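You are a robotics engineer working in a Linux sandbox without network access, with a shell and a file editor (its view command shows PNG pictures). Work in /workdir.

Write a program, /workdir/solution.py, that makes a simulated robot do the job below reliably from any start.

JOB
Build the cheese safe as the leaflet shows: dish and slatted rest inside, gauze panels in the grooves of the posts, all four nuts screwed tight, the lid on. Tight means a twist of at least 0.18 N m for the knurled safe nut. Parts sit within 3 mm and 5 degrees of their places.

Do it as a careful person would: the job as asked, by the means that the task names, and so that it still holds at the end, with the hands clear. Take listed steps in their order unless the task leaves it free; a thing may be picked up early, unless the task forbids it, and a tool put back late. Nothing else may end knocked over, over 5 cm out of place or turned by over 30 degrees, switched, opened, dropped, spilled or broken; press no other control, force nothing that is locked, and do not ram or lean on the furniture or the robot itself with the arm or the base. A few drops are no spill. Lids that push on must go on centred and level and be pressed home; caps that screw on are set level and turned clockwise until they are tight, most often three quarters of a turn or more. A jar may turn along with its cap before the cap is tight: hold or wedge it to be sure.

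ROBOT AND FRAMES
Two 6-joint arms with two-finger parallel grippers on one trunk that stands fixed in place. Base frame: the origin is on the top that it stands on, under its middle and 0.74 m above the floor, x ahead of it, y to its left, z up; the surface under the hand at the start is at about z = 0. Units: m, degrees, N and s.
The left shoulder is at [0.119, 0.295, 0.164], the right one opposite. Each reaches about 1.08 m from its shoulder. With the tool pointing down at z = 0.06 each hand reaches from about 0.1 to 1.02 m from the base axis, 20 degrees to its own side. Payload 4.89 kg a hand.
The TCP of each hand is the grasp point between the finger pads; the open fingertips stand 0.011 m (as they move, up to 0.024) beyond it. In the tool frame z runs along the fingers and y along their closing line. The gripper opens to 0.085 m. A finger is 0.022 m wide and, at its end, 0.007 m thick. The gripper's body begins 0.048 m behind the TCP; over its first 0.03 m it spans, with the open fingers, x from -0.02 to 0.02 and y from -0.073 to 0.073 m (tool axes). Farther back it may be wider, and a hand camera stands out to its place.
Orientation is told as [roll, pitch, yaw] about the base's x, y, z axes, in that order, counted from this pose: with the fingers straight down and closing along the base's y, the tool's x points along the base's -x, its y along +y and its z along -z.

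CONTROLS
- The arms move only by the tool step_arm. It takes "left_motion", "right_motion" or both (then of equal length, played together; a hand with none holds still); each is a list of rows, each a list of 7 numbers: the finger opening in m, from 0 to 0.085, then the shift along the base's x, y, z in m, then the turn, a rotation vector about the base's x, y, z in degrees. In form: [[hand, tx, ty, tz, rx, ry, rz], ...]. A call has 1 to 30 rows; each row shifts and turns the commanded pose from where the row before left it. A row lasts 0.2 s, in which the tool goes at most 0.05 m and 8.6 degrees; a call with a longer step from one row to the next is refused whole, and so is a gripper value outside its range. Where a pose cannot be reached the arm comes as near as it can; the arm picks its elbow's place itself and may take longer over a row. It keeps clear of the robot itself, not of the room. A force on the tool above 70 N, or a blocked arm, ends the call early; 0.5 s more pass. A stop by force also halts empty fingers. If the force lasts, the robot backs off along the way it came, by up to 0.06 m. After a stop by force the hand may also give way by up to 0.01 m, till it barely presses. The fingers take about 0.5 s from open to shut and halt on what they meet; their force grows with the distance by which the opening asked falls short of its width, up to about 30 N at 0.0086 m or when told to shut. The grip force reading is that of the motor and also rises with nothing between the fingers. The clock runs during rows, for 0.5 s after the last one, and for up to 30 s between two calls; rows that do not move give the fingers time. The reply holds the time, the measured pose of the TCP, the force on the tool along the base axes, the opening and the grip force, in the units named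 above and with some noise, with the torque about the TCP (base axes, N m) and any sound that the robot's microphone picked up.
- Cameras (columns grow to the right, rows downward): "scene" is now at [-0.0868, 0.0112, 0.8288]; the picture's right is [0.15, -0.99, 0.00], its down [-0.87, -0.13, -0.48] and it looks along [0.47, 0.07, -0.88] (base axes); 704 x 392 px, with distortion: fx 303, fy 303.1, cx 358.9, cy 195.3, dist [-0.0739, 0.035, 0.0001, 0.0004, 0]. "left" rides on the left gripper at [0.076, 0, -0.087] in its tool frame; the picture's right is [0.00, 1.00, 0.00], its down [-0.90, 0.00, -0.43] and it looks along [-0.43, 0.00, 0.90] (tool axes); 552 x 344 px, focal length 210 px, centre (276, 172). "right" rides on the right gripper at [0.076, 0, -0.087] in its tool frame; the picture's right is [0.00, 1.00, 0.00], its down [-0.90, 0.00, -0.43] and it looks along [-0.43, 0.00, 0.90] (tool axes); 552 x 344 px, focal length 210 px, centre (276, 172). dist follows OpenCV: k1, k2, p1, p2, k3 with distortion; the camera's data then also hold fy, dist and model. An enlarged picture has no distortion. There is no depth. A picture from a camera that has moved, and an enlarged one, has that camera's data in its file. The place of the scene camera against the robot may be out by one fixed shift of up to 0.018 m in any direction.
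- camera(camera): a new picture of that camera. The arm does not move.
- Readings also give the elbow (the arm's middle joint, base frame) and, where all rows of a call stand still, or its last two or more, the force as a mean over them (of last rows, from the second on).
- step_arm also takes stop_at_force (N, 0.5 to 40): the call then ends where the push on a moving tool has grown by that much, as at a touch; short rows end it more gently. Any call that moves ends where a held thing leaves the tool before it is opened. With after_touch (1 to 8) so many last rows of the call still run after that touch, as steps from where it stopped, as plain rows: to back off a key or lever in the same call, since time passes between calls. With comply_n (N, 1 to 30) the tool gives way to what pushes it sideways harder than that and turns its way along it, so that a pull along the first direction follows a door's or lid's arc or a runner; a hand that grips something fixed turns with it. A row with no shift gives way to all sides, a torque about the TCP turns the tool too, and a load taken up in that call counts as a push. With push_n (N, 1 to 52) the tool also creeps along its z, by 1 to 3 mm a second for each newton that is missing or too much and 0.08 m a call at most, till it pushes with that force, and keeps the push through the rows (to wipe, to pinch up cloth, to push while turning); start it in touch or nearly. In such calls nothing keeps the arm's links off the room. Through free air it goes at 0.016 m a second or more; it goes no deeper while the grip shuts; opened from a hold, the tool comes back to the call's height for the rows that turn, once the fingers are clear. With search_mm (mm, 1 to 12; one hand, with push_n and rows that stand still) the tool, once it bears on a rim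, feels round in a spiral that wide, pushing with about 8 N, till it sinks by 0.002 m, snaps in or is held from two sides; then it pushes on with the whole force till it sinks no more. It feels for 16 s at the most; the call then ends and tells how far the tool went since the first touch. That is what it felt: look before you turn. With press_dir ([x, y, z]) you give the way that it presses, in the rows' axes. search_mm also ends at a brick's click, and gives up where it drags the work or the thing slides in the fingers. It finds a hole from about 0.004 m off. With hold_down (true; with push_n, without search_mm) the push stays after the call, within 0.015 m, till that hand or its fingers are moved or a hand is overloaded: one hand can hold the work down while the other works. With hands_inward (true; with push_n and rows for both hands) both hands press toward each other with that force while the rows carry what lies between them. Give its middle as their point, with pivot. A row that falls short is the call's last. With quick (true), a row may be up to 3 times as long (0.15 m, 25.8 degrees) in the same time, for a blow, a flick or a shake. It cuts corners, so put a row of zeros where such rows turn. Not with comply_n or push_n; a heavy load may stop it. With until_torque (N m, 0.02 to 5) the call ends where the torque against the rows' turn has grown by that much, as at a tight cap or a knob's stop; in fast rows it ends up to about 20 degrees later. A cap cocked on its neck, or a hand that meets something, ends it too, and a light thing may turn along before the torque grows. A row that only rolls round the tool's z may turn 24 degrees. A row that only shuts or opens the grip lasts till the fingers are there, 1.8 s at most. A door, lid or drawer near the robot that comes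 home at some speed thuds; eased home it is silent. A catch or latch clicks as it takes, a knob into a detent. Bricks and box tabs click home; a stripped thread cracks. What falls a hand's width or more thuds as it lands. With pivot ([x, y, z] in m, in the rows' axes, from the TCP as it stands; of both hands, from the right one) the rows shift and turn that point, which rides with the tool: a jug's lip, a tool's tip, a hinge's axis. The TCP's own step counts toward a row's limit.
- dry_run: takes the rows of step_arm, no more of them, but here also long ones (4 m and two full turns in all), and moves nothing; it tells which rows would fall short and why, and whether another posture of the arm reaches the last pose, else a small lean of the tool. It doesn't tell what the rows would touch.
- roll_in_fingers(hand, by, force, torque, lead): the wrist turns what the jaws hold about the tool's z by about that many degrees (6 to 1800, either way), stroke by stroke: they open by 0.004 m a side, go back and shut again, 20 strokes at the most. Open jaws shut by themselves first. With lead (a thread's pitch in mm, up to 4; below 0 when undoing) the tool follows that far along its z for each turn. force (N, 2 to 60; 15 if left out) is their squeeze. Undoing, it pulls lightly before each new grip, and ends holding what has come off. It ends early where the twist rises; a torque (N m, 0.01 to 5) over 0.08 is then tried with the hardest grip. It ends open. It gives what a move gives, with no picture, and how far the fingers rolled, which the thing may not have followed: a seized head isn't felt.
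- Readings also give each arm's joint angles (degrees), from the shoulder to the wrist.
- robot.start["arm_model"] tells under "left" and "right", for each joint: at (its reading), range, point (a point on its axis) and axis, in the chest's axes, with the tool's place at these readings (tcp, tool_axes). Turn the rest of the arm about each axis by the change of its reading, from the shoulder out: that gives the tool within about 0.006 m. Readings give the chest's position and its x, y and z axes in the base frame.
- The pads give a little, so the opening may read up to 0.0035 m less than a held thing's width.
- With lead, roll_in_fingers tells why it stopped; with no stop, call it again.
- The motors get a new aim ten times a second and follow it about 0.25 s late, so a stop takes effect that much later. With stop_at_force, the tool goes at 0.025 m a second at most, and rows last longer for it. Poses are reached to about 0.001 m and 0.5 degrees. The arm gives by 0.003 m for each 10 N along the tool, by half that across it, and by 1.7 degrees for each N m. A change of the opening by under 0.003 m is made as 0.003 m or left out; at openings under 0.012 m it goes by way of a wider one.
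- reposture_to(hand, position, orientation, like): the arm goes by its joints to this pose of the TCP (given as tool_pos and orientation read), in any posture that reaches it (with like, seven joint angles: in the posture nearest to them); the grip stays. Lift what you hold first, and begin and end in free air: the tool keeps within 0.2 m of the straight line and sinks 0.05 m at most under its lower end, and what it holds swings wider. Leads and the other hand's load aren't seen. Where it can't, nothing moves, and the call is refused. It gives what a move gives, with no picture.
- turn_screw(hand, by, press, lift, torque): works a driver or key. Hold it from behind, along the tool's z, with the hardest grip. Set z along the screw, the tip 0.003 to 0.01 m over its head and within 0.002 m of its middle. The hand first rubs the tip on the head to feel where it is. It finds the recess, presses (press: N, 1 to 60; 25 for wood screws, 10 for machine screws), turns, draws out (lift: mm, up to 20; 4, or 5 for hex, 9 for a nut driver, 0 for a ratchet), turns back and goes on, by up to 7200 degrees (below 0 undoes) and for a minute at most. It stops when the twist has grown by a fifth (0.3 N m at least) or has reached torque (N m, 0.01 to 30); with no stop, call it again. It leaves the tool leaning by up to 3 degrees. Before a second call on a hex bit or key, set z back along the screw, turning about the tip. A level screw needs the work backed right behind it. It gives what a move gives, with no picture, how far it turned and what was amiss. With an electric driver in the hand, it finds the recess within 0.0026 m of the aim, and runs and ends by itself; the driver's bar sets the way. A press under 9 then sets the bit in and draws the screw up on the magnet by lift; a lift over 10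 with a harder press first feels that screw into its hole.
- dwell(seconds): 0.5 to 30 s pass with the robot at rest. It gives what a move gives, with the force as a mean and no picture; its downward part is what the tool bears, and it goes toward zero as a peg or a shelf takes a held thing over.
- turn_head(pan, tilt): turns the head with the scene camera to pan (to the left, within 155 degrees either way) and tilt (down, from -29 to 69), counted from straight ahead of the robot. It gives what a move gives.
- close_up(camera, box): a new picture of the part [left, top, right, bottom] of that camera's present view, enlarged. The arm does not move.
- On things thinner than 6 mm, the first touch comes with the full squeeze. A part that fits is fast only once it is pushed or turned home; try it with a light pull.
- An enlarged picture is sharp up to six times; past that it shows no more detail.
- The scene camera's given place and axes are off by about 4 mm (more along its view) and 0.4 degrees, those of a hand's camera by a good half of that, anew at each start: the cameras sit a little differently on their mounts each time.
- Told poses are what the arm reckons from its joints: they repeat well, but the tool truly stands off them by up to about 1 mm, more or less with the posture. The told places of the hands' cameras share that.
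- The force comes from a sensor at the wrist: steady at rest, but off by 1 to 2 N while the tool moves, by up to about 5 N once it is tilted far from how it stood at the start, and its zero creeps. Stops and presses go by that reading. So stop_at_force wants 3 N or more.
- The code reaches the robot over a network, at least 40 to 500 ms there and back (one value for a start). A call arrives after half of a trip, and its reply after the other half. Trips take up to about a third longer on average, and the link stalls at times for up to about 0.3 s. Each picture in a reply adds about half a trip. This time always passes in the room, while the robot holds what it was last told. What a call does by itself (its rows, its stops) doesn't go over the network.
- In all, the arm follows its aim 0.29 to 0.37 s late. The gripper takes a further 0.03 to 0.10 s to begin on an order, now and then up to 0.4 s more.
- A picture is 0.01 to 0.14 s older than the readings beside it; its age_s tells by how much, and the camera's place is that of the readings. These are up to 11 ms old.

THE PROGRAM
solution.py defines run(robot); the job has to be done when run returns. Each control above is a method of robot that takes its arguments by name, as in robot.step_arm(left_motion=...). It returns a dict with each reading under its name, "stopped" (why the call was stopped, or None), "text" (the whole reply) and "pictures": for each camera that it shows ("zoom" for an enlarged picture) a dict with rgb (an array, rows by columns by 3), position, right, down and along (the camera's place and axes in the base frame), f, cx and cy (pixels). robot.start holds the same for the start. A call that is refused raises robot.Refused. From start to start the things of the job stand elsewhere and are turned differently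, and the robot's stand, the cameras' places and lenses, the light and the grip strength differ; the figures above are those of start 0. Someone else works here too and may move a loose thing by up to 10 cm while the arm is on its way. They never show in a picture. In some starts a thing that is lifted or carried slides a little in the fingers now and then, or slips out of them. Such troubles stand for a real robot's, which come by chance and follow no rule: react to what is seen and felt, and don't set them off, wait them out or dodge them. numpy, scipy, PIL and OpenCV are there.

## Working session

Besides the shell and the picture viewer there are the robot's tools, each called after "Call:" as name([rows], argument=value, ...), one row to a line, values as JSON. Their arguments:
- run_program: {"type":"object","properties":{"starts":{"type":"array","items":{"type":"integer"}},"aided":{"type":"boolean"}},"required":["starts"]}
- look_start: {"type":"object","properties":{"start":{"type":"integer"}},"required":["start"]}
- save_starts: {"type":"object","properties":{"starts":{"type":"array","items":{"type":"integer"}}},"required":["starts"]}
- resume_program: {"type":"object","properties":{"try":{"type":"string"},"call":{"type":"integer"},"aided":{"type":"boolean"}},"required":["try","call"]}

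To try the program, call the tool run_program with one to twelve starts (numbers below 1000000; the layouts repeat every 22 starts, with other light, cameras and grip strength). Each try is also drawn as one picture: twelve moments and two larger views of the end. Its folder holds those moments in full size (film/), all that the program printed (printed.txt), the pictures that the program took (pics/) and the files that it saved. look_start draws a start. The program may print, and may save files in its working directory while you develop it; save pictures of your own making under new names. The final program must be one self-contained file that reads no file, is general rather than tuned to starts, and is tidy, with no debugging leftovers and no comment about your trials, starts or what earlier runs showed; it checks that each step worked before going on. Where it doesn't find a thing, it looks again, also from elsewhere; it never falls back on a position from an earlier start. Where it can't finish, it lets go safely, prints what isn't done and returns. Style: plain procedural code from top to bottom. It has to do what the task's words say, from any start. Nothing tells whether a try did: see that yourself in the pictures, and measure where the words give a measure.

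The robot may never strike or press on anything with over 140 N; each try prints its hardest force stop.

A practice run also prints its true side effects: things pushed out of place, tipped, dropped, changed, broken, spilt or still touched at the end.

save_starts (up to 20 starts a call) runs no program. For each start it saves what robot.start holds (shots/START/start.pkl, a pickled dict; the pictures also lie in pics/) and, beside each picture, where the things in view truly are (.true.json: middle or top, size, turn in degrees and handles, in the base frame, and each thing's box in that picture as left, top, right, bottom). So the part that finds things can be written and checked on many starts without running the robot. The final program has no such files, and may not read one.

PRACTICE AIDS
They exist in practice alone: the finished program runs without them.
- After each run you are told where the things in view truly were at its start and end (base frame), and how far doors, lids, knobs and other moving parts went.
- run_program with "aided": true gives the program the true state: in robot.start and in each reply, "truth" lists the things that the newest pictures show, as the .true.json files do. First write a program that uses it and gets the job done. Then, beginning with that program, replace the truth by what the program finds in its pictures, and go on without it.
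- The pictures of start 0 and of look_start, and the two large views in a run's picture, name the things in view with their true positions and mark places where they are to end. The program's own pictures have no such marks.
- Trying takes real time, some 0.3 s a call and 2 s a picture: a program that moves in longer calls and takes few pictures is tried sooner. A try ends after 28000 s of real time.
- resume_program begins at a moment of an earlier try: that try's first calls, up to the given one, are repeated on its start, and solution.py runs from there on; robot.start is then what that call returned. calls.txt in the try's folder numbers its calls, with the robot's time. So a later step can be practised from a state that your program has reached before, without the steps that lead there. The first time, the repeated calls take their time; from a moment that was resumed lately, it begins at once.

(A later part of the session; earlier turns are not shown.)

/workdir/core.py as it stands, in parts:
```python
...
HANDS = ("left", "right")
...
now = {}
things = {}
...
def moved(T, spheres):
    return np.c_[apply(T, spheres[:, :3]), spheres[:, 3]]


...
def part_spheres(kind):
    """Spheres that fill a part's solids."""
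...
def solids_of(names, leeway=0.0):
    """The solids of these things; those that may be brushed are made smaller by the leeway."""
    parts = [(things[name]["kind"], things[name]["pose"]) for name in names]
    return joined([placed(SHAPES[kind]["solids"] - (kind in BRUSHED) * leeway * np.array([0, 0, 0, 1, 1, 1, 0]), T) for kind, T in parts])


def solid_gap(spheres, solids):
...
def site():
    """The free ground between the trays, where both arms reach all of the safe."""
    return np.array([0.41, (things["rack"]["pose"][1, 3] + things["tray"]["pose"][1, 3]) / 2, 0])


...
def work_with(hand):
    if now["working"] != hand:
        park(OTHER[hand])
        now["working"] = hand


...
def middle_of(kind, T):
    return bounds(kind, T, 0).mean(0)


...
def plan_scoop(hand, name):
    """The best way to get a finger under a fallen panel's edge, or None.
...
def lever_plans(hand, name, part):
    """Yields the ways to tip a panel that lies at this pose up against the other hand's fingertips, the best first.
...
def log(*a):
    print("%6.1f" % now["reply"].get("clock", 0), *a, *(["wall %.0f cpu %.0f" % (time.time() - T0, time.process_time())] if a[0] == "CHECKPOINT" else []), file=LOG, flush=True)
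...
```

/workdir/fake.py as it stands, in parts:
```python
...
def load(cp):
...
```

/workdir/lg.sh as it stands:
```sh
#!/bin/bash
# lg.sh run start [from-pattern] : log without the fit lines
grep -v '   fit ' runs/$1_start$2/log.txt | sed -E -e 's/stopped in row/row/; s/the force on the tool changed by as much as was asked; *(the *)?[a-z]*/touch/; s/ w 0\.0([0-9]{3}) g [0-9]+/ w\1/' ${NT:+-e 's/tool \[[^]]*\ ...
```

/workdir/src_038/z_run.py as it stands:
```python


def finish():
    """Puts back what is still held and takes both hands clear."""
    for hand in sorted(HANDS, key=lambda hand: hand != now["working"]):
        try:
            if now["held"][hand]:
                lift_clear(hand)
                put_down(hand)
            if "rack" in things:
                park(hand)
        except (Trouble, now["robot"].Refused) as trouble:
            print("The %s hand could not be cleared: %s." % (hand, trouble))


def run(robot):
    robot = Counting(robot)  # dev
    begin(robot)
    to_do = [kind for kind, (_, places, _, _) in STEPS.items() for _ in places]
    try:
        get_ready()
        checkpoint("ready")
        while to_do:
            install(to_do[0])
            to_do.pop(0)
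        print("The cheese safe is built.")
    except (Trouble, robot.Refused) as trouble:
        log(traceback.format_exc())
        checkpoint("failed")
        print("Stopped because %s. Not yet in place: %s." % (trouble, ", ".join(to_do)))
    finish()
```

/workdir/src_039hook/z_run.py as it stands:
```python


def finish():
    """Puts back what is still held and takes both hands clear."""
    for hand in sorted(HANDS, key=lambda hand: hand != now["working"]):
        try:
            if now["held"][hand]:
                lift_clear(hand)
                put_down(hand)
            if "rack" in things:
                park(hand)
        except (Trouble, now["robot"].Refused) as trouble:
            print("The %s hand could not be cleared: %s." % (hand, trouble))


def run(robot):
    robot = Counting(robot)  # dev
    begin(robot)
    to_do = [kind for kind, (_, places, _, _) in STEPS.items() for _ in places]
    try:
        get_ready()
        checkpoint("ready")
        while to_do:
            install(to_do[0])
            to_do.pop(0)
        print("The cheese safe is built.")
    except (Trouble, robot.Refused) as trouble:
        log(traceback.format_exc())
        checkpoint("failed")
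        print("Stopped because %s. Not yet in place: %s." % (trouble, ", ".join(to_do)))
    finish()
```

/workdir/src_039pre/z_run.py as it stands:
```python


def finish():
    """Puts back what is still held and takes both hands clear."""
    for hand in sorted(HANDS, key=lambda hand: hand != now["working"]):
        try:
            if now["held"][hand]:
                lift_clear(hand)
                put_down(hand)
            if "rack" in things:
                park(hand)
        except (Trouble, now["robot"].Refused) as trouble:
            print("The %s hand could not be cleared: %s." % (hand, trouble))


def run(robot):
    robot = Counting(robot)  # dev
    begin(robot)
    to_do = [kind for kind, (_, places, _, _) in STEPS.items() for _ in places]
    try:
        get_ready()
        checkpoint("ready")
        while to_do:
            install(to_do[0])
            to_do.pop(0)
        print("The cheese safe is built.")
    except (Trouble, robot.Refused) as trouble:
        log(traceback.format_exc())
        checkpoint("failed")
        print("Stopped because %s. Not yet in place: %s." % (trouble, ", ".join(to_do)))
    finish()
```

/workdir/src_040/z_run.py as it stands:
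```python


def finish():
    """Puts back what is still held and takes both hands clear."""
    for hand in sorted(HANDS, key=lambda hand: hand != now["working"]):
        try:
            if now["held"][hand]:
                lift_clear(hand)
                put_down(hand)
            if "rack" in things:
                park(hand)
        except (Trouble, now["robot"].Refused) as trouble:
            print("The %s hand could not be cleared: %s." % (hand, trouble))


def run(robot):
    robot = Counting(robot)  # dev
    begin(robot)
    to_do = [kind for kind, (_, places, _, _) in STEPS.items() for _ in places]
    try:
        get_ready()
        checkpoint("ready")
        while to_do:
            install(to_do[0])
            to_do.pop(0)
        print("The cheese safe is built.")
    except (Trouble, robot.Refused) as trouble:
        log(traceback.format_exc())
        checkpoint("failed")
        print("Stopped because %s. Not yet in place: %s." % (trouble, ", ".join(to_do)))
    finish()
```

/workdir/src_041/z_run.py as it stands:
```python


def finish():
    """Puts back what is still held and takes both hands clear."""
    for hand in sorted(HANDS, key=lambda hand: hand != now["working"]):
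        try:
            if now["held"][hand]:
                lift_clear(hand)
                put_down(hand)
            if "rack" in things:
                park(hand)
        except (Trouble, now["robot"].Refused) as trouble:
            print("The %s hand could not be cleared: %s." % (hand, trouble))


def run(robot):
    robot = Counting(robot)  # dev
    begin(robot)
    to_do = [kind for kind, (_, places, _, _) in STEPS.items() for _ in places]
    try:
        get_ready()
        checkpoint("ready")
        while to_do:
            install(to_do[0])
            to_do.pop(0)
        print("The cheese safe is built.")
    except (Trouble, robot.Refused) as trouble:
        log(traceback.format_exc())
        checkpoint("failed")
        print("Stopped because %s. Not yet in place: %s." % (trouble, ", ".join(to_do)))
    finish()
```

```bash
cd /workdir; for s in 290 291 292 293 294 295; do echo "=== $s"; NT=1 W=190 ./lg.sh 042 $s | grep -E "RESULT|DROPPED|STATE|lever plan|scoop plan|shove plan|shoved|lever touch|levered|scooped|closed|TROUBLE|STUCK|LEEWAY|GAVE|MAKE|SLIP|LOST" | grep -v "TROUBLE dropped" | sed -E 's/ (stop|touch) \[.*//; s/ T \[[^]]*\]//g' | cut -c1-170; done
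```

```text
=== 290
 127.6 closed F [0.2, -1.0, -0.3] w060
 130.3 RESULT in hand
 133.2 DROPPED long 1 [498.8 415.6 202.9 | -0.3 0.2 77.3]
 147.7 STATE found long 1 [0.455 0.415 0.058] [491.6 414.6 17.0 | 41.5 0.1 -90.3] TRUE [([0.456, 0.415, 0.058], -90.0, 42)]
 186.6 STATE found long 1 [0.455 0.415 0.06 ] [491.4 414.9 19.3 | 42.3 -0.0 -90.1] TRUE [([0.456, 0.415, 0.058], -90.0, 42)]
 219.2 STUCK long 1 [491.4 414.9 19.3 | 42.3 -0.0 -90.1]
 233.7 closed F [0.3, -0.6, 2.4] w068
 235.5 SLIP long 0 F [-0.1, -1.9, -0.5] w000 row 7 (left hand): the held thing left the tool;  None
 235.5 TROUBLE the long 0 slipped out of the fingers
 249.3 STATE found long 0 [0.418 0.433 0.061] [425.0 433.2 6.8 | -7.3 -0.3 89.9] TRUE [([0.418, 0.433, 0.063], -90.0, 7)]
 267.4 closed F [-0.3, -0.5, 1.1] w060
 272.3 RESULT in hand
 278.2 DROPPED long 0 [375.9 126.5 180.6 | -0.9 0.0 -69.9]
 302.2 STATE found long 0 [0.374 0.147 0.075] [378.0 148.1 20.6 | 4.6 -0.1 -72.2] TRUE [([0.375, 0.147, 0.076], 108.0, 5)]
 320.7 closed F [0.2, 1.2, 0.0] w060
 324.2 RESULT in hand
 326.9 DROPPED long 0 [347.2 102.5 195.8 | -0.0 -0.1 -90.1]
 361.7 STATE found long 0 [0.333 0.082 0.024] [311.7 132.3 23.6 | 89.8 -0.1 23.3] TRUE [([0.334, 0.082, 0.024], -156.0, 90)]
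 384.1 lever plan left long 0 cost 2.62 [5.6e+01 6.9e+01 1.2e-02] length 0.175 depth 0.023
 413.3 lever
 428.4 levered F [0.4, -0.4, 1.2] w300 stop tool [235.6 39.9 47.6 | -0.3 -14.8 23.4] F [-0.9, -0.1, 0.4] w 0.0000 g 18
 428.4 STATE tipped long 0 [0.287 0.061 0.101] [265.4 111.2 101.4 | 90.6 -69.1 22.7] TRUE [([0.317, 0.075, 0.022], -156.0, 86)]
 438.1 STATE before close long 0 [0.287 0.061 0.101] [265.4 111.2 101.4 | 90.6 -69.1 22.7] TRUE [([0.317, 0.075, 0.022], -156.0, 86)]
 439.4 closed F [0.4, -0.2, 1.0] w000
 443.1 TROUBLE the fingers did not get hold of the long 0
 454.3 STATE found long 0 [0.317 0.075 0.022] [295.7 125.2 17.9 | 85.2 -10.5 23.4] TRUE [([0.317, 0.075, 0.022], -156.0, 86)]
 480.2 scoop plan long 0 cost 2.53 [-52.5 0.0 124.4 | 180.0 0.0 180.0] under [286.5 4.0 35.3 | 44.9 -10.5 23.4] lift [-0.029  0.035  0.063]
=== 291
 146.3 closed F [0.1, -0.1, 0.7] w059
 149.2 RESULT in hand
 151.9 DROPPED short 2 [394.4 170.7 111.0 | -0.0 -0.0 143.6]
 178.3 STATE found short 2 [0.375 0.153 0.019] [396.2 203.0 13.7 | -84.0 2.8 157.3] TRUE [([0.375, 0.154, 0.019], -23.0, 84)]
 222.7 STATE found short 2 [0.375 0.154 0.019] [396.3 203.4 13.0 | -83.6 3.0 157.2] TRUE [([0.375, 0.154, 0.019], -23.0, 84)]
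 258.2 STUCK short 2 [396.3 203.4 13.0 | -83.6 3.0 157.2]
 276.8 closed F [0.8, 0.0, -0.1] w059
 279.8 RESULT in hand
 282.1 DROPPED short 3 [376.6 373.7 127.1 | 0.5 -0.6 78.2]
 298.3 STATE found short 3 [0.393 0.392 0.057] [353.6 391.6 19.0 | -45.8 0.3 -89.8] TRUE [([0.392, 0.392, 0.057], -90.0, 45)]
 331.0 closed F [0.1, -0.8, 0.5] w059
 357.9 STATE found short 3 [0.24  0.001 0.054] [240.4 1.4 -0.6 | 0.0 0.0 -44.4] TRUE [([0.24, 0.002, 0.055], -45.0, 0)]
 377.7 closed F [0.4, 0.0, 1.1] w059
 380.7 RESULT in hand
 383.8 DROPPED short 3 [343.1 45.4 194.6 | -1.1 0.1 -18.7]
 410.6 STATE found short 3 [0.283 0.141 0.022] [262.6 90.9 16.9 | 84.7 15.5 156.1] TRUE [([0.283, 0.141, 0.022], -24.0, 85)]
 444.7 STUCK short 3 [262.6 90.9 16.9 | 84.7 15.5 156.1]
 447.3 LEEWAY 0.004
 472.3 STUCK short 2 [396.3 203.4 13.0 | -83.6 3.0 157.2]
=== 292
 144.8 closed F [-0.2, -0.1, 0.4] w059
 147.8 RESULT in hand
 150.0 DROPPED short 2 [304.9 316.5 117.7 | -0.1 -0.2 90.1]
 165.9 STATE found short 2 [0.31  0.317 0.062] [303.6 316.5 7.8 | 6.9 0.1 90.0] TRUE [([0.311, 0.317, 0.063], -90.0, 7)]
 185.2 closed F [-0.7, 0.0, 0.6] w059
 188.2 RESULT in hand
 191.2 DROPPED short 2 [360.8 266.9 137.2 | 3.5 0.2 53.6]
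 220.1 STATE found short 2 [0.392 0.245 0.01 ] [446.5 238.5 9.1 | 88.8 6.9 -96.8] TRUE [([0.392, 0.245, 0.01], -97.0, 91)]
 270.4 STATE found short 2 [0.392 0.244 0.01 ] [445.9 236.8 9.5 | 89.7 7.2 -97.3] TRUE [([0.392, 0.245, 0.01], -97.0, 91)]
 307.8 STUCK short 2 [445.9 236.8 9.5 | 89.7 7.2 -97.3]
 327.3 closed F [-0.3, 0.0, 1.2] w059
 330.3 RESULT in hand
 334.7 DROPPED short 3 [395.3 326.1 162.8 | -0.3 -0.2 45.4]
 485.2 STATE found short 3 [0.444 0.418 0.062] [443.7 472.1 61.5 | -86.9 81.6 -176.4] TRUE [([0.425, 0.358, 0.06], -94.0, 19)]
=== 293
 136.9 closed F [1.5, -0.3, 0.0] w061
 139.6 RESULT in hand
 142.1 DROPPED long 1 [490.1 429.8 203.4 | 1.8 -0.2 86.2]
 155.8 STATE found long 1 [0.538 0.43  0.04 ] [486.6 430.8 21.9 | -70.2 1.5 -90.3] TRUE [([0.537, 0.43, 0.04], -90.0, 70)]
 189.6 STATE found long 1 [0.537 0.429 0.041] [486.0 429.7 22.6 | -70.3 0.7 -90.3] TRUE [([0.537, 0.43, 0.04], -90.0, 70)]
 218.2 STUCK long 1 [486.0 429.7 22.6 | -70.3 0.7 -90.3]
 231.6 closed F [0.4, -0.5, 0.5] w061
 234.3 RESULT in hand
 238.7 DROPPED long 0 [473.8 290.5 203.6 | 0.1 0.0 12.0]
 260.3 STATE found long 0 [0.46  0.256 0.019] [450.5 308.9 12.6 | 83.0 1.4 10.1] TRUE [([0.46, 0.256, 0.019], -170.0, 83)]
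 281.3 lever plan left long 0 cost 2.81 [6.4e+01 7.7e+01 1.2e-02] length 0.109 depth 0.015
 305.8 lever
 317.4 levered F [-0.9, -0.2, 0.3] w299 stop tool [509.8 186.9 48.0 | 38.5 1.1 10.6] F [-0.8, 0.1, -0.5] w 0.0000 g 28
 317.4 STATE tipped long 0 [0.469 0.212 0.074] [466.7 230.5 125.0 | 160.4 1.3 10.5] TRUE [([0.462, 0.244, 0.025], -171.0, 90)]
 323.4 STATE before close long 0 [0.469 0.212 0.074] [466.7 230.5 125.0 | 160.4 1.3 10.5] TRUE [([0.462, 0.245, 0.019], -171.0, 83)]
 324.6 closed F [-0.9, 0.0, 0.2] w000
 327.7 TROUBLE the fingers did not get hold of the long 0
 339.1 STATE found long 0 [0.462 0.244 0.02 ] [454.0 297.3 13.5 | 83.4 0.9 8.5] TRUE [([0.462, 0.245, 0.019], -171.0, 83)]
 362.4 scoop plan long 0 cost 2.05 [52.5 0.0 119.4 | 180.0 0.0 180.0] under [522.2 199.3 40.3 | 55.0 0.9 8.5] lift [-0.004  0.031  0.046]
 376.6 scooped F [1.9, -0.4, -1.1] w299
 376.6 STATE before close long 0 [0.461 0.244 0.019] [453.2 297.2 12.9 | 83.2 1.3 8.7] TRUE [([0.457, 0.26, 0.04], -163.0, 59)]
 377.8 closed F [1.8, -0.2, -0.8] w061
 380.5 STATE lifted long 0 [0.457 0.276 0.085] [449.4 320.2 54.0 | 55.1 1.6 8.9] TRUE [([0.454, 0.271, 0.088], -169.0, 55)]
 400.0 STATE found long 0 [0.179 0.101 0.054] [178.6 101.0 -0.9 | -0.0 0.0 -45.2] TRUE [([0.178, 0.102, 0.055], 135.0, 0)]
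 417.9 closed F [-0.3, -0.7, 0.8] w061
 420.6 RESULT in hand at the end
=== 294
 140.5 closed F [1.7, 0.4, 0.3] w061
 143.4 RESULT in hand
 149.0 DROPPED long 1 [493.6 180.5 201.7 | 1.0 -0.1 -11.7]
 215.6 STATE found long 1 [0.513 0.172 0.035] [531.5 208.2 -0.7 | 48.7 0.1 -27.1] TRUE [([0.513, 0.173, 0.037], 153.0, 49)]
 241.8 closed F [0.1, 0.9, 1.6] w061
 247.1 RESULT in hand
 252.4 DROPPED long 1 [303.7 40.7 176.1 | 7.7 -0.3 71.8]
 278.0 STATE found long 1 [0.313 0.015 0.02 ] [277.1 55.1 14.0 | 83.4 -7.8 42.9] TRUE [([0.314, 0.016, 0.021], -137.0, 83)]
 303.7 lever plan left long 1 cost 2.91 [6.4e+01 7.7e+01 1.2e-02] length 0.109 depth 0.015
 334.4 lever
 346.3 levered F [-0.6, 0.4, 0.1] w299 stop tool [336.1 -65.4 44.2 | 38.3 -7.7 43.6] F [0.8, 0.3, -1.2] w 0.0000 g 29
 346.3 STATE tipped long 1 [ 0.335 -0.018  0.072] [316.6 -9.0 122.0 | 159.1 -7.8 43.6] TRUE [([0.337, -0.008, 0.071], -139.0, 154)]
 354.0 STATE before close long 1 [ 0.335 -0.018  0.072] [316.6 -9.0 122.0 | 159.1 -7.8 43.6] TRUE [([0.334, -0.01, 0.069], -132.0, 150)]
 355.7 closed F [0.0, -0.4, 2.7] w061
 358.6 STATE lifted long 1 [ 0.335 -0.018  0.105] [353.0 -27.6 54.9 | -20.6 -7.7 43.6] TRUE [([0.34, -0.015, 0.107], -138.0, 158)]
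 383.6 STATE found long 1 [0.28  0.084 0.017] [237.7 50.0 10.3 | 83.3 5.1 128.6] TRUE [([0.28, 0.085, 0.017], 128.0, 97)]
 416.6 scoop plan long 1 cost 2.68 [-52.5 0.0 -15.4 | 0.0 0.0 180.0] under [267.6 9.0 33.1 | -55.0 5.1 128.6] lift [0.02  0.025 0.071]
 440.1 scooped F [0.7, 0.9, -2.6] w299
 440.1 STATE before close long 1 [0.279 0.084 0.016] [237.1 49.4 9.4 | 83.0 5.5 128.6] TRUE [([0.289, 0.105, 0.047], 138.0, 63)]
 441.8 closed F [1.1, 1.1, -2.5] w000
 445.2 TROUBLE the fingers did not get hold of the long 1
 459.3 STATE found long 1 [0.281 0.123 0.017] [232.7 99.1 8.7 | -81.7 -4.4 -64.4] TRUE [([0.281, 0.124, 0.017], 115.0, 98)]
=== 295
 133.8 closed F [2.0, 0.4, 0.8] w060
 136.4 RESULT in hand
 137.9 DROPPED short 2 [361.4 244.7 57.4 | 2.5 -0.1 101.4]
 153.3 STATE found short 2 [0.35  0.255 0.062] [356.2 254.7 7.6 | -6.8 0.2 90.1] TRUE [([0.349, 0.256, 0.063], -90.0, 7)]
 172.7 closed F [2.1, -0.5, 1.3] w060
 175.5 RESULT in hand
 177.3 DROPPED short 2 [372.2 223.3 76.2 | -3.5 0.1 116.2]
 192.4 STATE found short 2 [0.344 0.223 0.022] [396.5 209.7 15.5 | -83.2 -14.4 73.7] TRUE [([0.344, 0.225, 0.022], -106.0, 84)]
 229.8 STATE found short 2 [0.343 0.226 0.022] [395.1 211.9 16.8 | -84.4 -14.7 73.6] TRUE [([0.344, 0.225, 0.022], -106.0, 84)]
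 261.0 STUCK short 2 [395.1 211.9 16.8 | -84.4 -14.7 73.6]
 273.8 closed F [0.3, -1.0, 0.6] w060
 276.6 RESULT in hand
 278.7 DROPPED short 3 [375.8 370.9 126.7 | -0.1 0.2 77.6]
 304.9 STATE found short 3 [0.392 0.391 0.056] [352.3 391.0 18.3 | -46.0 0.2 -89.9] TRUE [([0.391, 0.392, 0.057], -90.0, 45)]
 336.1 closed F [-3.3, -0.4, 1.8] w060
 360.4 STATE found short 3 [0.24  0.001 0.053] [240.3 1.1 -1.0 | -0.0 -0.0 -44.5] TRUE [([0.241, 0.002, 0.055], -45.0, 0)]
 377.4 closed F [0.1, -0.5, 1.5] w060
 380.0 RESULT in hand
 382.8 DROPPED short 3 [312.8 30.3 194.4 | -0.6 0.4 -25.9]
 415.7 STATE found short 3 [0.344 0.223 0.019] [396.1 208.9 14.1 | 84.3 14.4 -106.2] TRUE [([0.344, 0.225, 0.022], -107.0, 84)]
 440.9 scoop plan short 3 cost 3.09 [-72.9 0.0 87.2 | 180.0 -90.0 0.0] under [328.2 278.9 56.4 | -34.9 5.5 -14.8] lift [-0.009 -0.055  0.058]
 456.4 scooped F [-2.0, -0.9, 1.3] w300
 456.4 STATE before close short 3 [0.344 0.223 0.021] [396.7 209.0 15.5 | 84.0 14.0 -106.1] TRUE [([0.343, 0.214, 0.02], -104.0, 85)]
 457.8 closed F [-2.0, -0.9, 1.4] w000
 461.1 TROUBLE the fingers did not get hold of the short 3
 475.7 STATE found short 3 [0.342 0.213 0.019] [395.4 201.1 15.4 | 85.8 13.4 -103.5] TRUE [([0.343, 0.214, 0.02], -104.0, 85)]
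```

```bash
cd /workdir; for s in 296 297 298 299 300 301; do echo "=== $s"; NT=1 W=190 ./lg.sh 042 $s | grep -E "RESULT|DROPPED|STATE|lever plan|scoop plan|shove plan|shoved|lever touch|levered|scooped|closed|TROUBLE|STUCK|LEEWAY|GAVE|MAKE|SLIP|LOST" | grep -v "TROUBLE dropped" | sed -E 's/ (stop|touch) \[.*//; s/ T \[[^]]*\]//g' | cut -c1-170; done
```

```text
=== 296
 124.2 closed F [1.5, -1.3, 0.1] w061
 126.7 RESULT in hand
 129.3 DROPPED short 2 [380.8 371.9 134.4 | 1.4 -0.3 62.1]
 153.9 STATE found short 2 [0.4   0.388 0.054] [368.7 387.7 9.0 | -35.1 0.1 -89.1] TRUE [([0.399, 0.389, 0.054], -89.0, 36)]
 172.4 closed F [1.0, -0.5, 1.7] w061
 175.9 RESULT in hand
 177.1 DROPPED short 2 [366.0 387.3 49.6 | -36.6 0.3 -87.8]
 190.1 STATE found short 2 [0.402 0.379 0.053] [371.7 376.4 8.5 | 34.5 -0.3 95.7] TRUE [([0.401, 0.38, 0.054], -85.0, 34)]
 206.6 closed F [-0.2, -0.8, 1.1] w061
 210.1 RESULT in hand
 212.2 DROPPED short 2 [376.5 391.0 144.8 | 30.4 0.2 84.2]
 235.8 STATE found short 2 [0.387 0.352 0.017] [360.5 304.9 10.0 | -82.2 9.7 -27.7] TRUE [([0.386, 0.353, 0.017], -28.0, 84)]
 273.5 STATE found short 2 [0.385 0.353 0.017] [359.0 305.4 11.3 | -84.0 8.4 -28.2] TRUE [([0.386, 0.353, 0.017], -28.0, 84)]
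 303.7 STUCK short 2 [359.0 305.4 11.3 | -84.0 8.4 -28.2]
 318.2 closed F [1.0, -0.3, -0.1] w061
 320.9 RESULT in hand
 322.9 DROPPED short 3 [361.7 542.0 124.2 | 0.6 -0.1 86.1]
 337.5 STATE found short 3 [0.355 0.557 0.062] [354.6 556.6 7.5 | -0.0 -0.0 90.2] TRUE [([0.355, 0.558, 0.063], -90.0, 0)]
 354.0 closed F [0.8, -0.8, 0.1] w061
 356.8 RESULT in hand
 359.3 DROPPED short 3 [400.9 472.6 134.0 | 0.6 0.0 61.4]
 386.3 STATE found short 3 [0.403 0.495 0.061] [391.4 499.0 7.8 | -13.2 0.2 -108.4] TRUE [([0.402, 0.496, 0.062], -109.0, 13)]
 405.7 TROUBLE the fingers did not get round the short 3
 421.1 STATE found short 3 [0.403 0.495 0.061] [391.4 499.1 7.8 | -13.3 0.4 -108.1] TRUE [([0.402, 0.495, 0.062], -108.0, 13)]
 442.4 TROUBLE the fingers did not get round the short 3
 456.0 STATE found short 3 [0.403 0.494 0.062] [390.8 498.5 8.5 | -13.3 0.3 -107.9] TRUE [([0.402, 0.495, 0.062], -108.0, 14)]
 480.1 closed F [0.0, -1.6, 2.2] w173
 483.4 TROUBLE the fingers did not get hold of the short 3
=== 297
 140.3 closed F [1.6, -0.6, 0.0] w065
 143.0 RESULT in hand
 146.2 DROPPED long 1 [463.8 349.0 202.7 | 2.5 -0.0 61.8]
 170.5 STATE found long 1 [0.497 0.334 0.04 ] [446.3 345.3 22.7 | 71.6 -7.9 80.0] TRUE [([0.496, 0.334, 0.04], -100.0, 71)]
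 207.3 STATE found long 1 [0.497 0.334 0.04 ] [446.5 345.8 22.3 | 71.2 -7.6 79.9] TRUE [([0.496, 0.334, 0.04], -100.0, 71)]
 237.3 STUCK long 1 [446.5 345.8 22.3 | 71.2 -7.6 79.9]
 251.2 closed F [1.7, -0.5, -0.6] w061
 253.9 RESULT in hand
 258.4 DROPPED long 0 [450.8 235.5 203.1 | 1.0 -0.1 4.1]
 281.6 STATE found long 0 [0.484 0.326 0.037] [432.7 334.3 21.3 | -73.1 7.0 -97.4] TRUE [([0.484, 0.326, 0.037], -98.0, 73)]
 309.6 STUCK long 0 [432.7 334.3 21.3 | -73.1 7.0 -97.4]
 311.1 LEEWAY 0.004
 331.6 STUCK long 1 [446.5 345.8 22.3 | 71.2 -7.6 79.9]
 353.3 STUCK long 0 [432.7 334.3 21.3 | -73.1 7.0 -97.4]
 355.0 LEEWAY 0.009
 375.5 STUCK long 1 [446.5 345.8 22.3 | 71.2 -7.6 79.9]
 397.3 STUCK long 0 [432.7 334.3 21.3 | -73.1 7.0 -97.4]
 399.0 LEEWAY 0.009
 399.0 MAKE ROOM long 0 -0.006
 414.3 GAVE UP long no hand can take the long 0
 427.9 closed F [1.0, -0.5, -0.1] w061
 430.4 RESULT in hand at the end
=== 298
 146.3 closed F [-1.3, -1.3, 0.2] w061
 149.1 RESULT in hand
 153.8 DROPPED short 2 [400.0 224.6 202.8 | 0.0 0.4 11.9]
 258.4 STATE found short 2 [0.608 0.332 0.023] [622.4 283.9 1.9 | -67.1 -0.3 16.9] TRUE [([0.608, 0.331, 0.024], 17.0, 113)]
 289.7 scoop plan short 2 cost 1.21 [32.7 0.0 119.4 | 180.0 0.0 180.0] under [626.2 383.2 58.2 | -35.0 -0.3 16.9] lift [ 0.014 -0.048  0.043]
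 304.6 scooped F [-0.3, 1.1, 0.4] w299
 304.6 STATE before close short 2 [0.608 0.332 0.023] [622.3 284.2 1.9 | -67.1 -0.0 16.9] TRUE [([0.612, 0.316, 0.02], 12.0, 109)]
 306.2 closed F [-0.2, 0.7, 0.5] w000
 309.8 TROUBLE the fingers did not get hold of the short 2
 327.1 STATE found short 2 [0.612 0.317 0.02 ] [622.3 266.7 2.1 | -71.2 0.0 11.7] TRUE [([0.612, 0.316, 0.02], 12.0, 109)]
 370.8 STATE found short 2 [0.612 0.317 0.02 ] [622.6 266.4 2.9 | -71.8 0.1 11.9] TRUE [([0.612, 0.316, 0.02], 12.0, 109)]
 403.4 STUCK short 2 [622.6 266.4 2.9 | -71.8 0.1 11.9]
 420.6 closed F [-0.3, 0.3, 0.0] w061
 422.6 SLIP short 3 F [-0.3, 0.4, -0.6] w000 row 7 (left hand): the held thing left the tool;  None
 422.6 TROUBLE the short 3 slipped out of the fingers
 439.2 STATE found short 3 [0.31  0.504 0.062] [303.4 504.3 7.6 | 7.0 -0.1 90.1] TRUE [([0.311, 0.504, 0.063], -90.0, 7)]
 459.4 closed F [-1.2, 0.3, 0.2] w061
 462.2 RESULT in hand at the end
=== 299
 146.4 closed F [-0.1, 0.2, 0.1] w060
 149.4 RESULT in hand
 151.9 DROPPED short 2 [306.6 416.2 164.2 | -0.5 0.1 90.0]
 185.2 STATE found short 2 [0.273 0.449 0.062] [306.7 441.2 20.6 | -38.9 9.3 87.7] TRUE [([0.273, 0.449, 0.062], -93.0, 39)]
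 230.3 STATE found short 2 [0.273 0.449 0.062] [306.0 440.2 20.0 | -37.9 9.8 87.7] TRUE [([0.273, 0.449, 0.062], -93.0, 39)]
 270.2 STUCK short 2 [306.0 440.2 20.0 | -37.9 9.8 87.7]
 287.7 closed F [1.1, -1.5, -0.3] w060
 290.7 RESULT in hand
 294.9 DROPPED short 3 [415.9 362.8 147.6 | -0.1 -0.1 28.6]
 324.2 STATE found short 3 [0.314 0.236 0.049] [289.7 243.8 1.4 | -28.4 0.2 -107.6] TRUE [([0.313, 0.236, 0.049], 72.0, 152)]
 345.0 closed F [0.4, 0.8, 1.4] w060
 349.4 RESULT in hand
 352.9 DROPPED short 3 [403.0 283.8 154.7 | -9.5 -0.2 -154.8]
 379.5 STATE found short 3 [0.468 0.349 0.011] [417.7 327.5 7.8 | 86.6 -6.0 113.4] TRUE [([0.468, 0.349, 0.011], -67.0, 92)]
 414.6 STUCK short 3 [417.7 327.5 7.8 | 86.6 -6.0 113.4]
 420.3 LEEWAY 0.004
 448.3 STUCK short 2 [306.0 440.2 20.0 | -37.9 9.8 87.7]
 478.0 shove plan left short 3 [530.4 372.9 37.0 | 6.0 -3.4 23.0] [-0.028 -0.012  0.   ]
=== 300
 141.4 closed F [-0.5, -0.1, 0.8] w061
 144.2 RESULT in hand
 148.7 DROPPED long 1 [480.1 334.6 203.2 | -0.3 -0.1 11.7]
 176.1 STATE found long 1 [0.379 0.261 0.083] [324.7 263.5 83.2 | -88.5 -81.0 -94.3] TRUE [([0.38, 0.261, 0.087], 88.0, 90)]
 196.3 closed F [-0.1, 3.4, -0.2] w061
 199.1 RESULT in hand
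 202.4 DROPPED long 1 [413.7 366.0 203.3 | -19.0 -68.9 177.0]
 226.7 STATE found long 1 [0.471 0.273 0.082] [416.6 269.3 82.0 | -89.7 -72.9 -86.4] TRUE [([0.471, 0.273, 0.085], 94.0, 90)]
 245.6 closed F [-0.3, 4.2, 0.9] w061
 248.4 RESULT in hand
 254.7 DROPPED long 1 [532.1 183.3 254.7 | -1.8 -7.0 98.4]
 279.8 STATE found long 1 [0.525 0.276 0.017] [576.6 290.9 8.8 | -81.1 -2.9 105.4] TRUE [([0.525, 0.277, 0.018], -74.0, 100)]
 304.4 lever plan left long 1 cost 2.46 [5.6e+01 6.9e+01 1.2e-02] length 0.175 depth 0.023
 337.3 lever
 352.6 levered F [0.0, 0.8, -0.2] w301 stop tool [552.2 175.3 36.0 | -6.4 -4.5 115.2] F [0.5, 0.5, 0.3] w 0.0000 g 28
 352.6 STATE tipped long 1 [0.548 0.234 0.093] [599.4 248.6 83.5 | -61.7 -69.4 79.3] TRUE [([0.552, 0.267, 0.019], -79.0, 80)]
 362.8 STATE before close long 1 [0.548 0.234 0.093] [599.4 248.6 83.5 | -61.7 -69.4 79.3] TRUE [([0.551, 0.267, 0.019], -80.0, 75)]
 364.3 closed F [-0.2, 0.7, 0.1] w000
 367.8 TROUBLE the fingers did not get hold of the long 1
 380.7 STATE found long 1 [0.553 0.267 0.017] [500.8 258.3 4.3 | 76.0 -2.0 100.2] TRUE [([0.551, 0.267, 0.019], -80.0, 75)]
 406.0 scoop plan long 1 cost 3.48 [-97.9 0.0 87.2 | -0.0 90.0 0.0] under [594.9 193.6 36.0 | 35.1 -14.0 9.7] lift [-0.05   0.079  0.141]
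 426.4 scooped F [-1.3, 0.1, 0.7] w301
 426.4 STATE before close long 1 [0.552 0.267 0.018] [500.3 258.5 4.4 | 75.4 -2.0 100.1] TRUE [([0.521, 0.328, 0.081], -90.0, 76)]
 427.9 closed F [-1.4, 0.3, 1.1] w061
 430.7 STATE lifted long 1 [0.522 0.326 0.126] [470.5 317.2 112.1 | 65.3 52.4 79.4] TRUE [([0.52, 0.332, 0.119], -94.0, 78)]
 449.8 STATE found long 1 [0.234 0.058 0.086] [271.9 19.5 86.4 | -85.2 -88.7 40.0] TRUE [([0.235, 0.059, 0.087], 45.0, 90)]
 470.7 closed F [-0.4, 2.3, 0.2] w061
 473.3 RESULT in hand at the end
=== 301
 134.8 closed F [-0.8, -0.1, 0.4] w061
 137.7 RESULT in hand
 141.7 DROPPED long 1 [511.5 192.5 203.1 | 0.2 0.0 36.9]
 168.6 STATE found long 1 [0.551 0.181 0.03 ] [513.9 218.9 17.9 | 77.6 4.6 43.3] TRUE [([0.551, 0.182, 0.03], -137.0, 77)]
 192.8 lever plan left long 1 cost 3.53 [6.4e+01 7.7e+01 1.2e-02] length 0.175 depth 0.020
 225.6 lever
 242.6 levered F [0.6, 0.6, 0.2] w301 stop tool [471.4 112.8 61.3 | -13.0 -10.0 46.7] F [-0.3, 0.1, 0.0] w 0.0000 g 17
 242.6 STATE tipped long 1 [0.496 0.155 0.115] [458.4 192.8 102.8 | 53.6 -67.9 78.7] TRUE [([0.527, 0.178, 0.026], -143.0, 73)]
 251.3 STATE before close long 1 [0.496 0.155 0.115] [458.4 192.8 102.8 | 53.6 -67.9 78.7] TRUE [([0.527, 0.178, 0.026], -143.0, 73)]
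 252.9 closed F [0.7, 0.5, 0.0] w000
 256.4 TROUBLE the fingers did not get hold of the long 1
 271.0 STATE found long 1 [0.527 0.178 0.027] [495.2 219.5 11.6 | -73.8 -0.4 -143.3] TRUE [([0.527, 0.178, 0.026], -143.0, 73)]
 299.8 scoop plan long 1 cost 1.24 [0.0 0.0 119.4 | 180.0 0.0 180.0] under [553.8 141.3 55.8 | -35.0 -0.4 -143.3] lift [-0.032  0.044  0.055]
 318.3 scooped F [-1.2, -1.6, -0.4] w301
 318.3 STATE before close long 1 [0.527 0.178 0.026] [495.7 219.8 11.2 | -73.7 -0.0 -143.4] TRUE [([0.504, 0.209, 0.052], -144.0, 39)]
 320.1 closed F [-0.2, -2.2, -0.3] w061
 326.2 STATE lifted long 1 [0.5   0.215 0.172] [481.4 239.7 127.5 | -34.9 -0.1 -143.6] TRUE [([0.5, 0.214, 0.171], -144.0, 34)]
 347.8 STATE found long 1 [0.242 0.051 0.055] [241.8 50.7 0.5 | -0.0 -0.0 -45.2] TRUE [([0.242, 0.051, 0.055], -45.0, 0)]
 366.3 closed F [-0.7, 1.3, 0.7] w061
 369.2 RESULT in hand
 370.7 DROPPED long 1 [265.9 18.2 65.8 | 0.2 0.2 -56.4]
 397.5 STATE found long 1 [0.25  0.041 0.055] [249.7 41.5 0.4 | 0.0 -0.0 131.3] TRUE [([0.25, 0.042, 0.055], -48.0, 0)]
 414.4 closed F [-0.7, 1.8, 1.4] w061
 417.3 RESULT in hand at the end
```

```bash
cd /workdir; for p in "290 384 430" "293 281 318" "294 303 384" "300 304 353" "301 192 243"; do set -- $p; echo "=== $1"; W=260 ./lg.sh 042 $1 | awk -v a=$2 -v b=$3 '$1>=a && $1<=b' | grep -v "option\|kept\|inspected" | sed -E 's/ T \[[^]]*\]//g' | cut -c1-235; done; grep -n "stand\|RACK\|TRAY_TOP" src/b_shapes.py | cut -c1-220
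```

```text
=== 290
 384.1 lever plan left long 0 cost 2.62 [5.6e+01 6.9e+01 1.2e-02] length 0.175 depth 0.023 stop [234.6 39.7 47.8 | -0.2 -15.1 23.4] touch [408.9 115.0 52.0 | -21.9 -0.2 -66.7]
 397.9 at grasp long 0 [-0.1 0.1 0.3 | 0.0 0.4 0.0] tool [235.7 39.9 47.6 | -0.3 -14.8 23.4] F [-0.8, 0.0, 0.1] w000
 408.9 STOP row 15 (left hand): touch [412.8 116.1 50.2 | -21.6 -0.1 -66.7] F [0.5, -0.5, 1.3] w300 
 410.2 at grasp long 0 [-0.8 -0.2 1.0 | -0.2 -0.0 0.1] tool [413.0 116.1 51.2 | -21.7 -0.1 -66.7] F [0.3, -0.5, 1.3] w300
 413.3 lever touch [-1.2 -13.7 6.3 | -0.2 -0.0 0.1] tool [395.2 108.0 51.3 | -21.7 -0.1 -66.7] F [0.9, -0.3, 0.8] w300 stop tool [235.7 39.8 47.5 | -0.3 -14.8 23.4] F [-1.1, 0.1, 0.2] w 0.0000 g 18
 428.4 levered tool [316.1 73.3 184.1 | -20.9 0.2 -66.8] F [0.4, -0.4, 1.2] w300 stop tool [235.6 39.9 47.6 | -0.3 -14.8 23.4] F [-0.9, -0.1, 0.4] w 0.0000 g 18
 428.4 STATE tipped long 0 [0.287 0.061 0.101] [265.4 111.2 101.4 | 90.6 -69.1 22.7] TRUE [([0.317, 0.075, 0.022], -156.0, 86)]
=== 293
 281.3 lever plan left long 0 cost 2.81 [6.4e+01 7.7e+01 1.2e-02] length 0.109 depth 0.015 stop [508.4 189.1 47.7 | 38.0 1.4 10.1] touch [485.9 313.6 40.1 | -29.0 1.4 10.1]
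 294.0 at grasp long 0 [-1.1 0.5 -0.6 | 0.0 0.0 -0.4] tool [509.4 188.0 47.3 | 38.5 1.1 10.6] F [-1.5, 0.8, -2.5] w000
 302.0 STOP row 15 (left hand): touch [485.1 315.9 38.8 | -28.2 1.2 9.9] F [-0.5, -1.6, 1.0] w299 
 303.3 at grasp long 0 [0.2 0.3 0.3 | -0.1 0.3 0.3] tool [484.8 317.2 39.5 | -28.2 1.2 9.9] F [-0.9, -0.9, 0.5] w299
 305.8 STOP row 10 (left hand): touch [487.9 303.0 41.1 | -28.0 1.2 9.8] F [-1.0, 0.4, 0.2] w299 
 305.8 lever touch [-0.3 -8.6 3.9 | -0.3 0.3 0.4] tool [487.9 303.0 41.1 | -28.0 1.2 9.8] F [-1.0, 0.4, 0.2] w299 stop tool [509.8 186.9 47.6 | 38.5 1.1 10.5] F [-0.7, -0.5, -2.3] w 0.0000 g 29
 317.4 levered tool [500.7 239.9 132.8 | -19.6 1.3 10.5] F [-0.9, -0.2, 0.3] w299 stop tool [509.8 186.9 48.0 | 38.5 1.1 10.6] F [-0.8, 0.1, -0.5] w 0.0000 g 28
 317.4 STATE tipped long 0 [0.469 0.212 0.074] [466.7 230.5 125.0 | 160.4 1.3 10.5] TRUE [([0.462, 0.244, 0.025], -171.0, 90)]
=== 294
 303.7 lever plan left long 1 cost 2.91 [6.4e+01 7.7e+01 1.2e-02] length 0.109 depth 0.015 stop [335.7 -65.8 43.9 | 38.4 -7.8 42.9] touch [250.2 27.5 37.4 | -28.6 -7.8 42.9]
 317.2 STOP row 15 (right hand): touch [334.5 -63.9 42.6 | 38.3 -7.7 43.6] F [0.4, 0.7, -0.7] w000 
 318.7 at grasp long 1 [0.4 0.2 1.7 | -0.1 0.3 0.0] tool [335.2 -64.5 43.4 | 38.3 -7.7 43.6] F [0.2, 0.8, -0.9] w000
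 330.3 STOP row 16 (left hand): touch [247.6 29.6 30.7 | -29.5 -8.0 43.9] F [-0.6, 0.3, 1.3] w299 
 331.8 at grasp long 1 [0.9 -0.1 3.8 | -0.0 -0.2 -0.1] tool [247.4 29.8 31.8 | -29.5 -8.0 43.9] F [-0.4, 0.1, 0.4] w299
 334.4 STOP row 9 (left hand): touch tool [255.2 22.3 32.3 | -29.1 -8.0 44.0] F [-0.9, 0.7, -0.1] w299 
 334.4 lever touch [0.4 -5.1 6.9 | -0.4 -0.3 -0.2] tool [255.2 22.3 32.3 | -29.1 -8.0 44.0] F [-0.9, 0.7, -0.1] w299 stop tool [336.2 -65.6 44.4 | 38.3 -7.7 43.6] F [1.1, -0.2, -0.8] w 0.0000 g 29
 346.3 levered tool [288.4 -31.4 125.6 | -20.9 -7.8 43.6] F [-0.6, 0.4, 0.1] w299 stop tool [336.1 -65.4 44.2 | 38.3 -7.7 43.6] F [0.8, 0.3, -1.2] w 0.0000 g 29
 346.3 STATE tipped long 1 [ 0.335 -0.018  0.072] [316.6 -9.0 122.0 | 159.1 -7.8 43.6] TRUE [([0.337, -0.008, 0.071], -139.0, 154)]
 354.0 STATE before close long 1 [ 0.335 -0.018  0.072] [316.6 -9.0 122.0 | 159.1 -7.8 43.6] TRUE [([0.334, -0.01, 0.069], -132.0, 150)]
 355.7 closed tool [288.4 -31.7 126.4 | -21.4 -7.9 43.6] F [0.0, -0.4, 2.7] w061
 358.6 STATE lifted long 1 [ 0.335 -0.018  0.105] [353.0 -27.6 54.9 | -20.6 -7.7 43.6] TRUE [([0.34, -0.015, 0.107], -138.0, 158)]
 366.3 STOP row 12 (left hand): touch [215.0 73.8 123.4 | -0.3 -0.5 -45.1] F [-0.3, -0.3, -0.5] w061 
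 383.6 STATE found long 1 [0.28  0.084 0.017] [237.7 50.0 10.3 | 83.3 5.1 128.6] TRUE [([0.28, 0.085, 0.017], 128.0, 97)]
=== 300
 304.4 lever plan left long 1 cost 2.46 [5.6e+01 6.9e+01 1.2e-02] length 0.175 depth 0.023 stop [551.6 175.0 35.5 | -6.7 -4.4 115.3] touch [507.5 355.3 49.1 | -19.0 8.9 15.9]
 323.1 at grasp long 1 [-0.2 -0.3 -0.3 | 0.0 -0.1 0.1] tool [551.6 176.8 36.3 | -6.5 -4.5 115.2] F [-0.3, 0.2, 0.6] w000
 334.9 at grasp long 1 [0.4 -0.1 0.2 | -0.2 0.4 0.3] tool [504.8 359.8 49.4 | -18.6 10.0 15.5] F [-0.1, 1.1, -0.4] w301
 337.3 STOP row 9 (left hand): touch tool [508.2 349.2 49.2 | -18.5 10.0 15.6] F [-0.7, 2.2, 0.0] w301 
 337.3 lever touch [0.0 -6.0 2.0 | -0.3 0.4 0.2] tool [508.2 349.2 49.2 | -18.5 10.0 15.6] F [-0.7, 2.2, 0.0] w301 stop tool [552.5 174.8 35.7 | -6.4 -4.5 115.2] F [-0.4, -0.9, 0.3] w 0.0000 g 28
 352.6 levered tool [553.5 264.3 175.6 | -18.3 9.6 16.1] F [0.0, 0.8, -0.2] w301 stop tool [552.2 175.3 36.0 | -6.4 -4.5 115.2] F [0.5, 0.5, 0.3] w 0.0000 g 28
 352.6 STATE tipped long 1 [0.548 0.234 0.093] [599.4 248.6 83.5 | -61.7 -69.4 79.3] TRUE [([0.552, 0.267, 0.019], -79.0, 80)]
=== 301
 192.8 lever plan left long 1 cost 3.53 [6.4e+01 7.7e+01 1.2e-02] length 0.175 depth 0.020 stop [471.0 112.5 61.8 | -12.5 -10.0 46.5] touch [608.4 243.0 50.2 | -26.7 -12.3 -45.7]
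 210.3 at grasp long 1 [0.1 -0.4 0.1 | 0.2 -0.1 0.1] tool [471.5 112.8 61.4 | -13.0 -10.1 46.7] F [-0.1, 0.2, 0.0] w000
 222.3 at grasp long 1 [0.1 -0.1 0.1 | -0.2 0.2 0.1] tool [611.6 246.6 49.1 | -26.7 -12.6 -45.9] F [1.1, -0.2, -0.8] w301
 225.6 lever touch [-0.5 -14.6 5.4 | -0.2 0.2 0.1] tool [597.0 232.4 51.5 | -26.7 -12.6 -45.9] F [0.8, 0.4, -0.5] w301 stop tool [471.5 112.8 61.3 | -13.0 -10.0 46.7] F [-0.1, 0.3, -0.1] w 0.0000 g 17
 242.6 levered tool [502.3 188.6 199.7 | -18.1 -12.9 -45.6] F [0.6, 0.6, 0.2] w301 stop tool [471.4 112.8 61.3 | -13.0 -10.0 46.7] F [-0.3, 0.1, 0.0] w 0.0000 g 17
 242.6 STATE tipped long 1 [0.496 0.155 0.115] [458.4 192.8 102.8 | 53.6 -67.9 78.7] TRUE [([0.527, 0.178, 0.026], -143.0, 73)]
8:LID_PLUG, TRAY_TOP = 0.009, 0.008
65:    """One shape of several parts that stand square to each other; the first of them gives its colour."""
155:    "tray": shape([box(0, 0, 0.14, 0.135, 0, TRAY_TOP)]),
167:# How the panels and posts stand in their rack.
168:RACK = [("long", pose((x, 0, TRAY_TOP), yaw=90)) for x in (0.045, 0.11)]
169:RACK += [("short", pose((-0.025, y, TRAY_TOP), yaw=90)) for y in (-0.069, 0.069)]
170:RACK += [("post", pose((-0.105, y, TRAY_TOP), yaw=90)) for y in (-0.099, -0.033, 0.033, 0.099)]
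171:SHAPES["rack"] = merged(RACK)
172:SHAPES["stand"] = shape([*SHAPES["tray"]["solids"]]
173:                        + [box(T[0, 3] + x, T[1, 3], 0.003, 0.035, 0, 0.018) for _, T in RACK[:4] for x in (-0.0066, 0.0066)]
```

```bash
cd /workdir; cat > t53.py <<'E'
from fake import *
import io, warnings, glob
warnings.filterwarnings('ignore')
CASES=[(290,'long',[311.7,132.3,23.6,89.8,-.1,23.3]),(291,'short',[396.2,203,13.7,-84,2.8,157.3]),(291,'short',[262.6,90.9,16.9,84.7,15.5,156.1]),
(292,'short',[446.5,238.5,9.1,88.8,6.9,-96.8]),(293,'long',[486.6,430.8,21.9,-70.2,1.5,-90.3]),(293,'long',[450.5,308.9,12.6,83,1.4,10.1]),
(295,'short',[396.5,209.7,15.5,-83.2,-14.4,73.7]),(296,'short',[360.5,304.9,10,-82.2,9.7,-27.7]),(297,'long',[446.3,345.3,22.7,71.6,-7.9,80]),
(298,'short',[622.3,266.7,2.1,-71.2,0,11.7]),(299,'short',[417.7,327.5,7.8,86.6,-6,113.4]),(300,'long',[576.6,290.9,8.8,-81.1,-2.9,105.4]),
(301,'long',[513.9,218.9,17.9,77.6,4.6,43.3]),(294,'long',[237.7,50,10.3,83.3,5.1,128.6]),(290,'long',[491.6,414.6,17,41.5,.1,-90.3])]
def case(k):
    start,kind,v=CASES[k]
    n=re.findall(r'CHECKPOINT ready call (\d+)',open('runs/042_start%d/log.txt'%start).read())[0]
    G=load('runs/042_start%d/cp_%s.pkl'%(start,n)); now,things=G['now'],G['things']; G['LOG']=io.StringIO()
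    for kd in ['dish','rest','post']+['long']*(kind=='short'):
        names=[n for n in things if things[n]['kind']==kd]
        for nm,place in zip(names,G['STEPS'][kd][1]): G['build_in'](nm,place)
    names=sorted(n for n in things if things[n]['kind']==kind); name=names[-1] if kind=='long' else names[0]
    for o in names:
        if o!=name: del things[o]
    things[name]['pose']=G['pose'](np.array(v[:3])/1e3,Rotation.from_euler('xyz',v[3:],degrees=True).as_matrix())
    things.pop('cloth',None); now.update(leeway=0.,missed=0,tried=[],deadline=1e9)
    now['working']=None; G['work_with']('right'); G['work_with']('left')
    return G,name
if __name__=='__main__':
  for k in map(int,sys.argv[1:]):
    G,name=case(k); globals().update({a:b for a,b in G.items() if a[:2]!='__'})
    T=things[name]['pose']; kind=things[name]['kind']; t=time.time()
    gap=solid_gap(moved(T,part_spheres(kind)),solids_of(['safe']))
    out=[]
    for h in HANDS:
        work_with(h); now['width'][h]=0.03
        out+=[h[0]+':'+'S'*bool(plan_scoop(h,name))+'L'*any(lever_plans(h,name,T))]
    print(k,CASES[k][:2],np.round(middle_of(kind,T)-site(),3),'flat %.2f safe gap %.3f'%(abs(T[2,1]),gap),out,'%.0f s'%(time.time()-t),flush=True)
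E
./build.sh src/z_run.py; export OMP_NUM_THREADS=1; (timeout 150 python3 t53.py 0 2 4 6 8 10 12 14 > /tmp/a.txt 2>&1 &) ; timeout 150 python3 t53.py 1 3 5 7 9 11 13 > /tmp/b.txt 2>&1; sleep 5; cat /tmp/a.txt /tmp/b.txt | sort -n
```

```text
0 (290, 'long') [-0.077 -0.018  0.024] flat 1.00 safe gap -0.011 ['l:', 'r:S'] 3 s
1 (291, 'short') [-0.035  0.152  0.019] flat 0.99 safe gap -0.003 ['l:', 'r:'] 2 s
2 (291, 'short') [-0.127  0.14   0.022] flat 0.96 safe gap 0.009 ['l:L', 'r:L'] 2 s
3 (292, 'short') [-0.018  0.195  0.01 ] flat 0.99 safe gap 0.021 ['l:', 'r:L'] 3 s
4 (293, 'long') [0.128 0.33  0.04 ] flat 0.94 safe gap 0.129 ['l:SL', 'r:'] 1 s
5 (293, 'long') [0.05  0.155 0.019] flat 0.99 safe gap -0.004 ['l:SL', 'r:'] 2 s
6 (295, 'short') [-0.066  0.223  0.022] flat 0.96 safe gap 0.045 ['l:SL', 'r:SL'] 1 s
7 (296, 'short') [-0.023  0.201  0.017] flat 0.98 safe gap 0.016 ['l:S', 'r:'] 3 s
8 (297, 'long') [0.087 0.283 0.04 ] flat 0.94 safe gap 0.082 ['l:L', 'r:'] 2 s
9 (298, 'short') [0.202 0.216 0.02 ] flat 0.95 safe gap 0.086 ['l:S', 'r:'] 1 s
10 (299, 'short') [0.058 0.198 0.011] flat 0.99 safe gap 0.015 ['l:SL', 'r:'] 3 s
11 (300, 'long') [0.115 0.125 0.017] flat 0.99 safe gap -0.008 ['l:SL', 'r:'] 2 s
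12 (301, 'long') [0.141 0.229 0.03 ] flat 0.97 safe gap 0.042 ['l:SL', 'r:SL'] 1 s
13 (294, 'long') [-0.13   0.036  0.017] flat 0.99 safe gap 0.000 ['l:', 'r:S'] 2 s
14 (290, 'long') [0.045 0.314 0.058] flat 0.66 safe gap 0.110 ['l:L', 'r:'] 1 s
```

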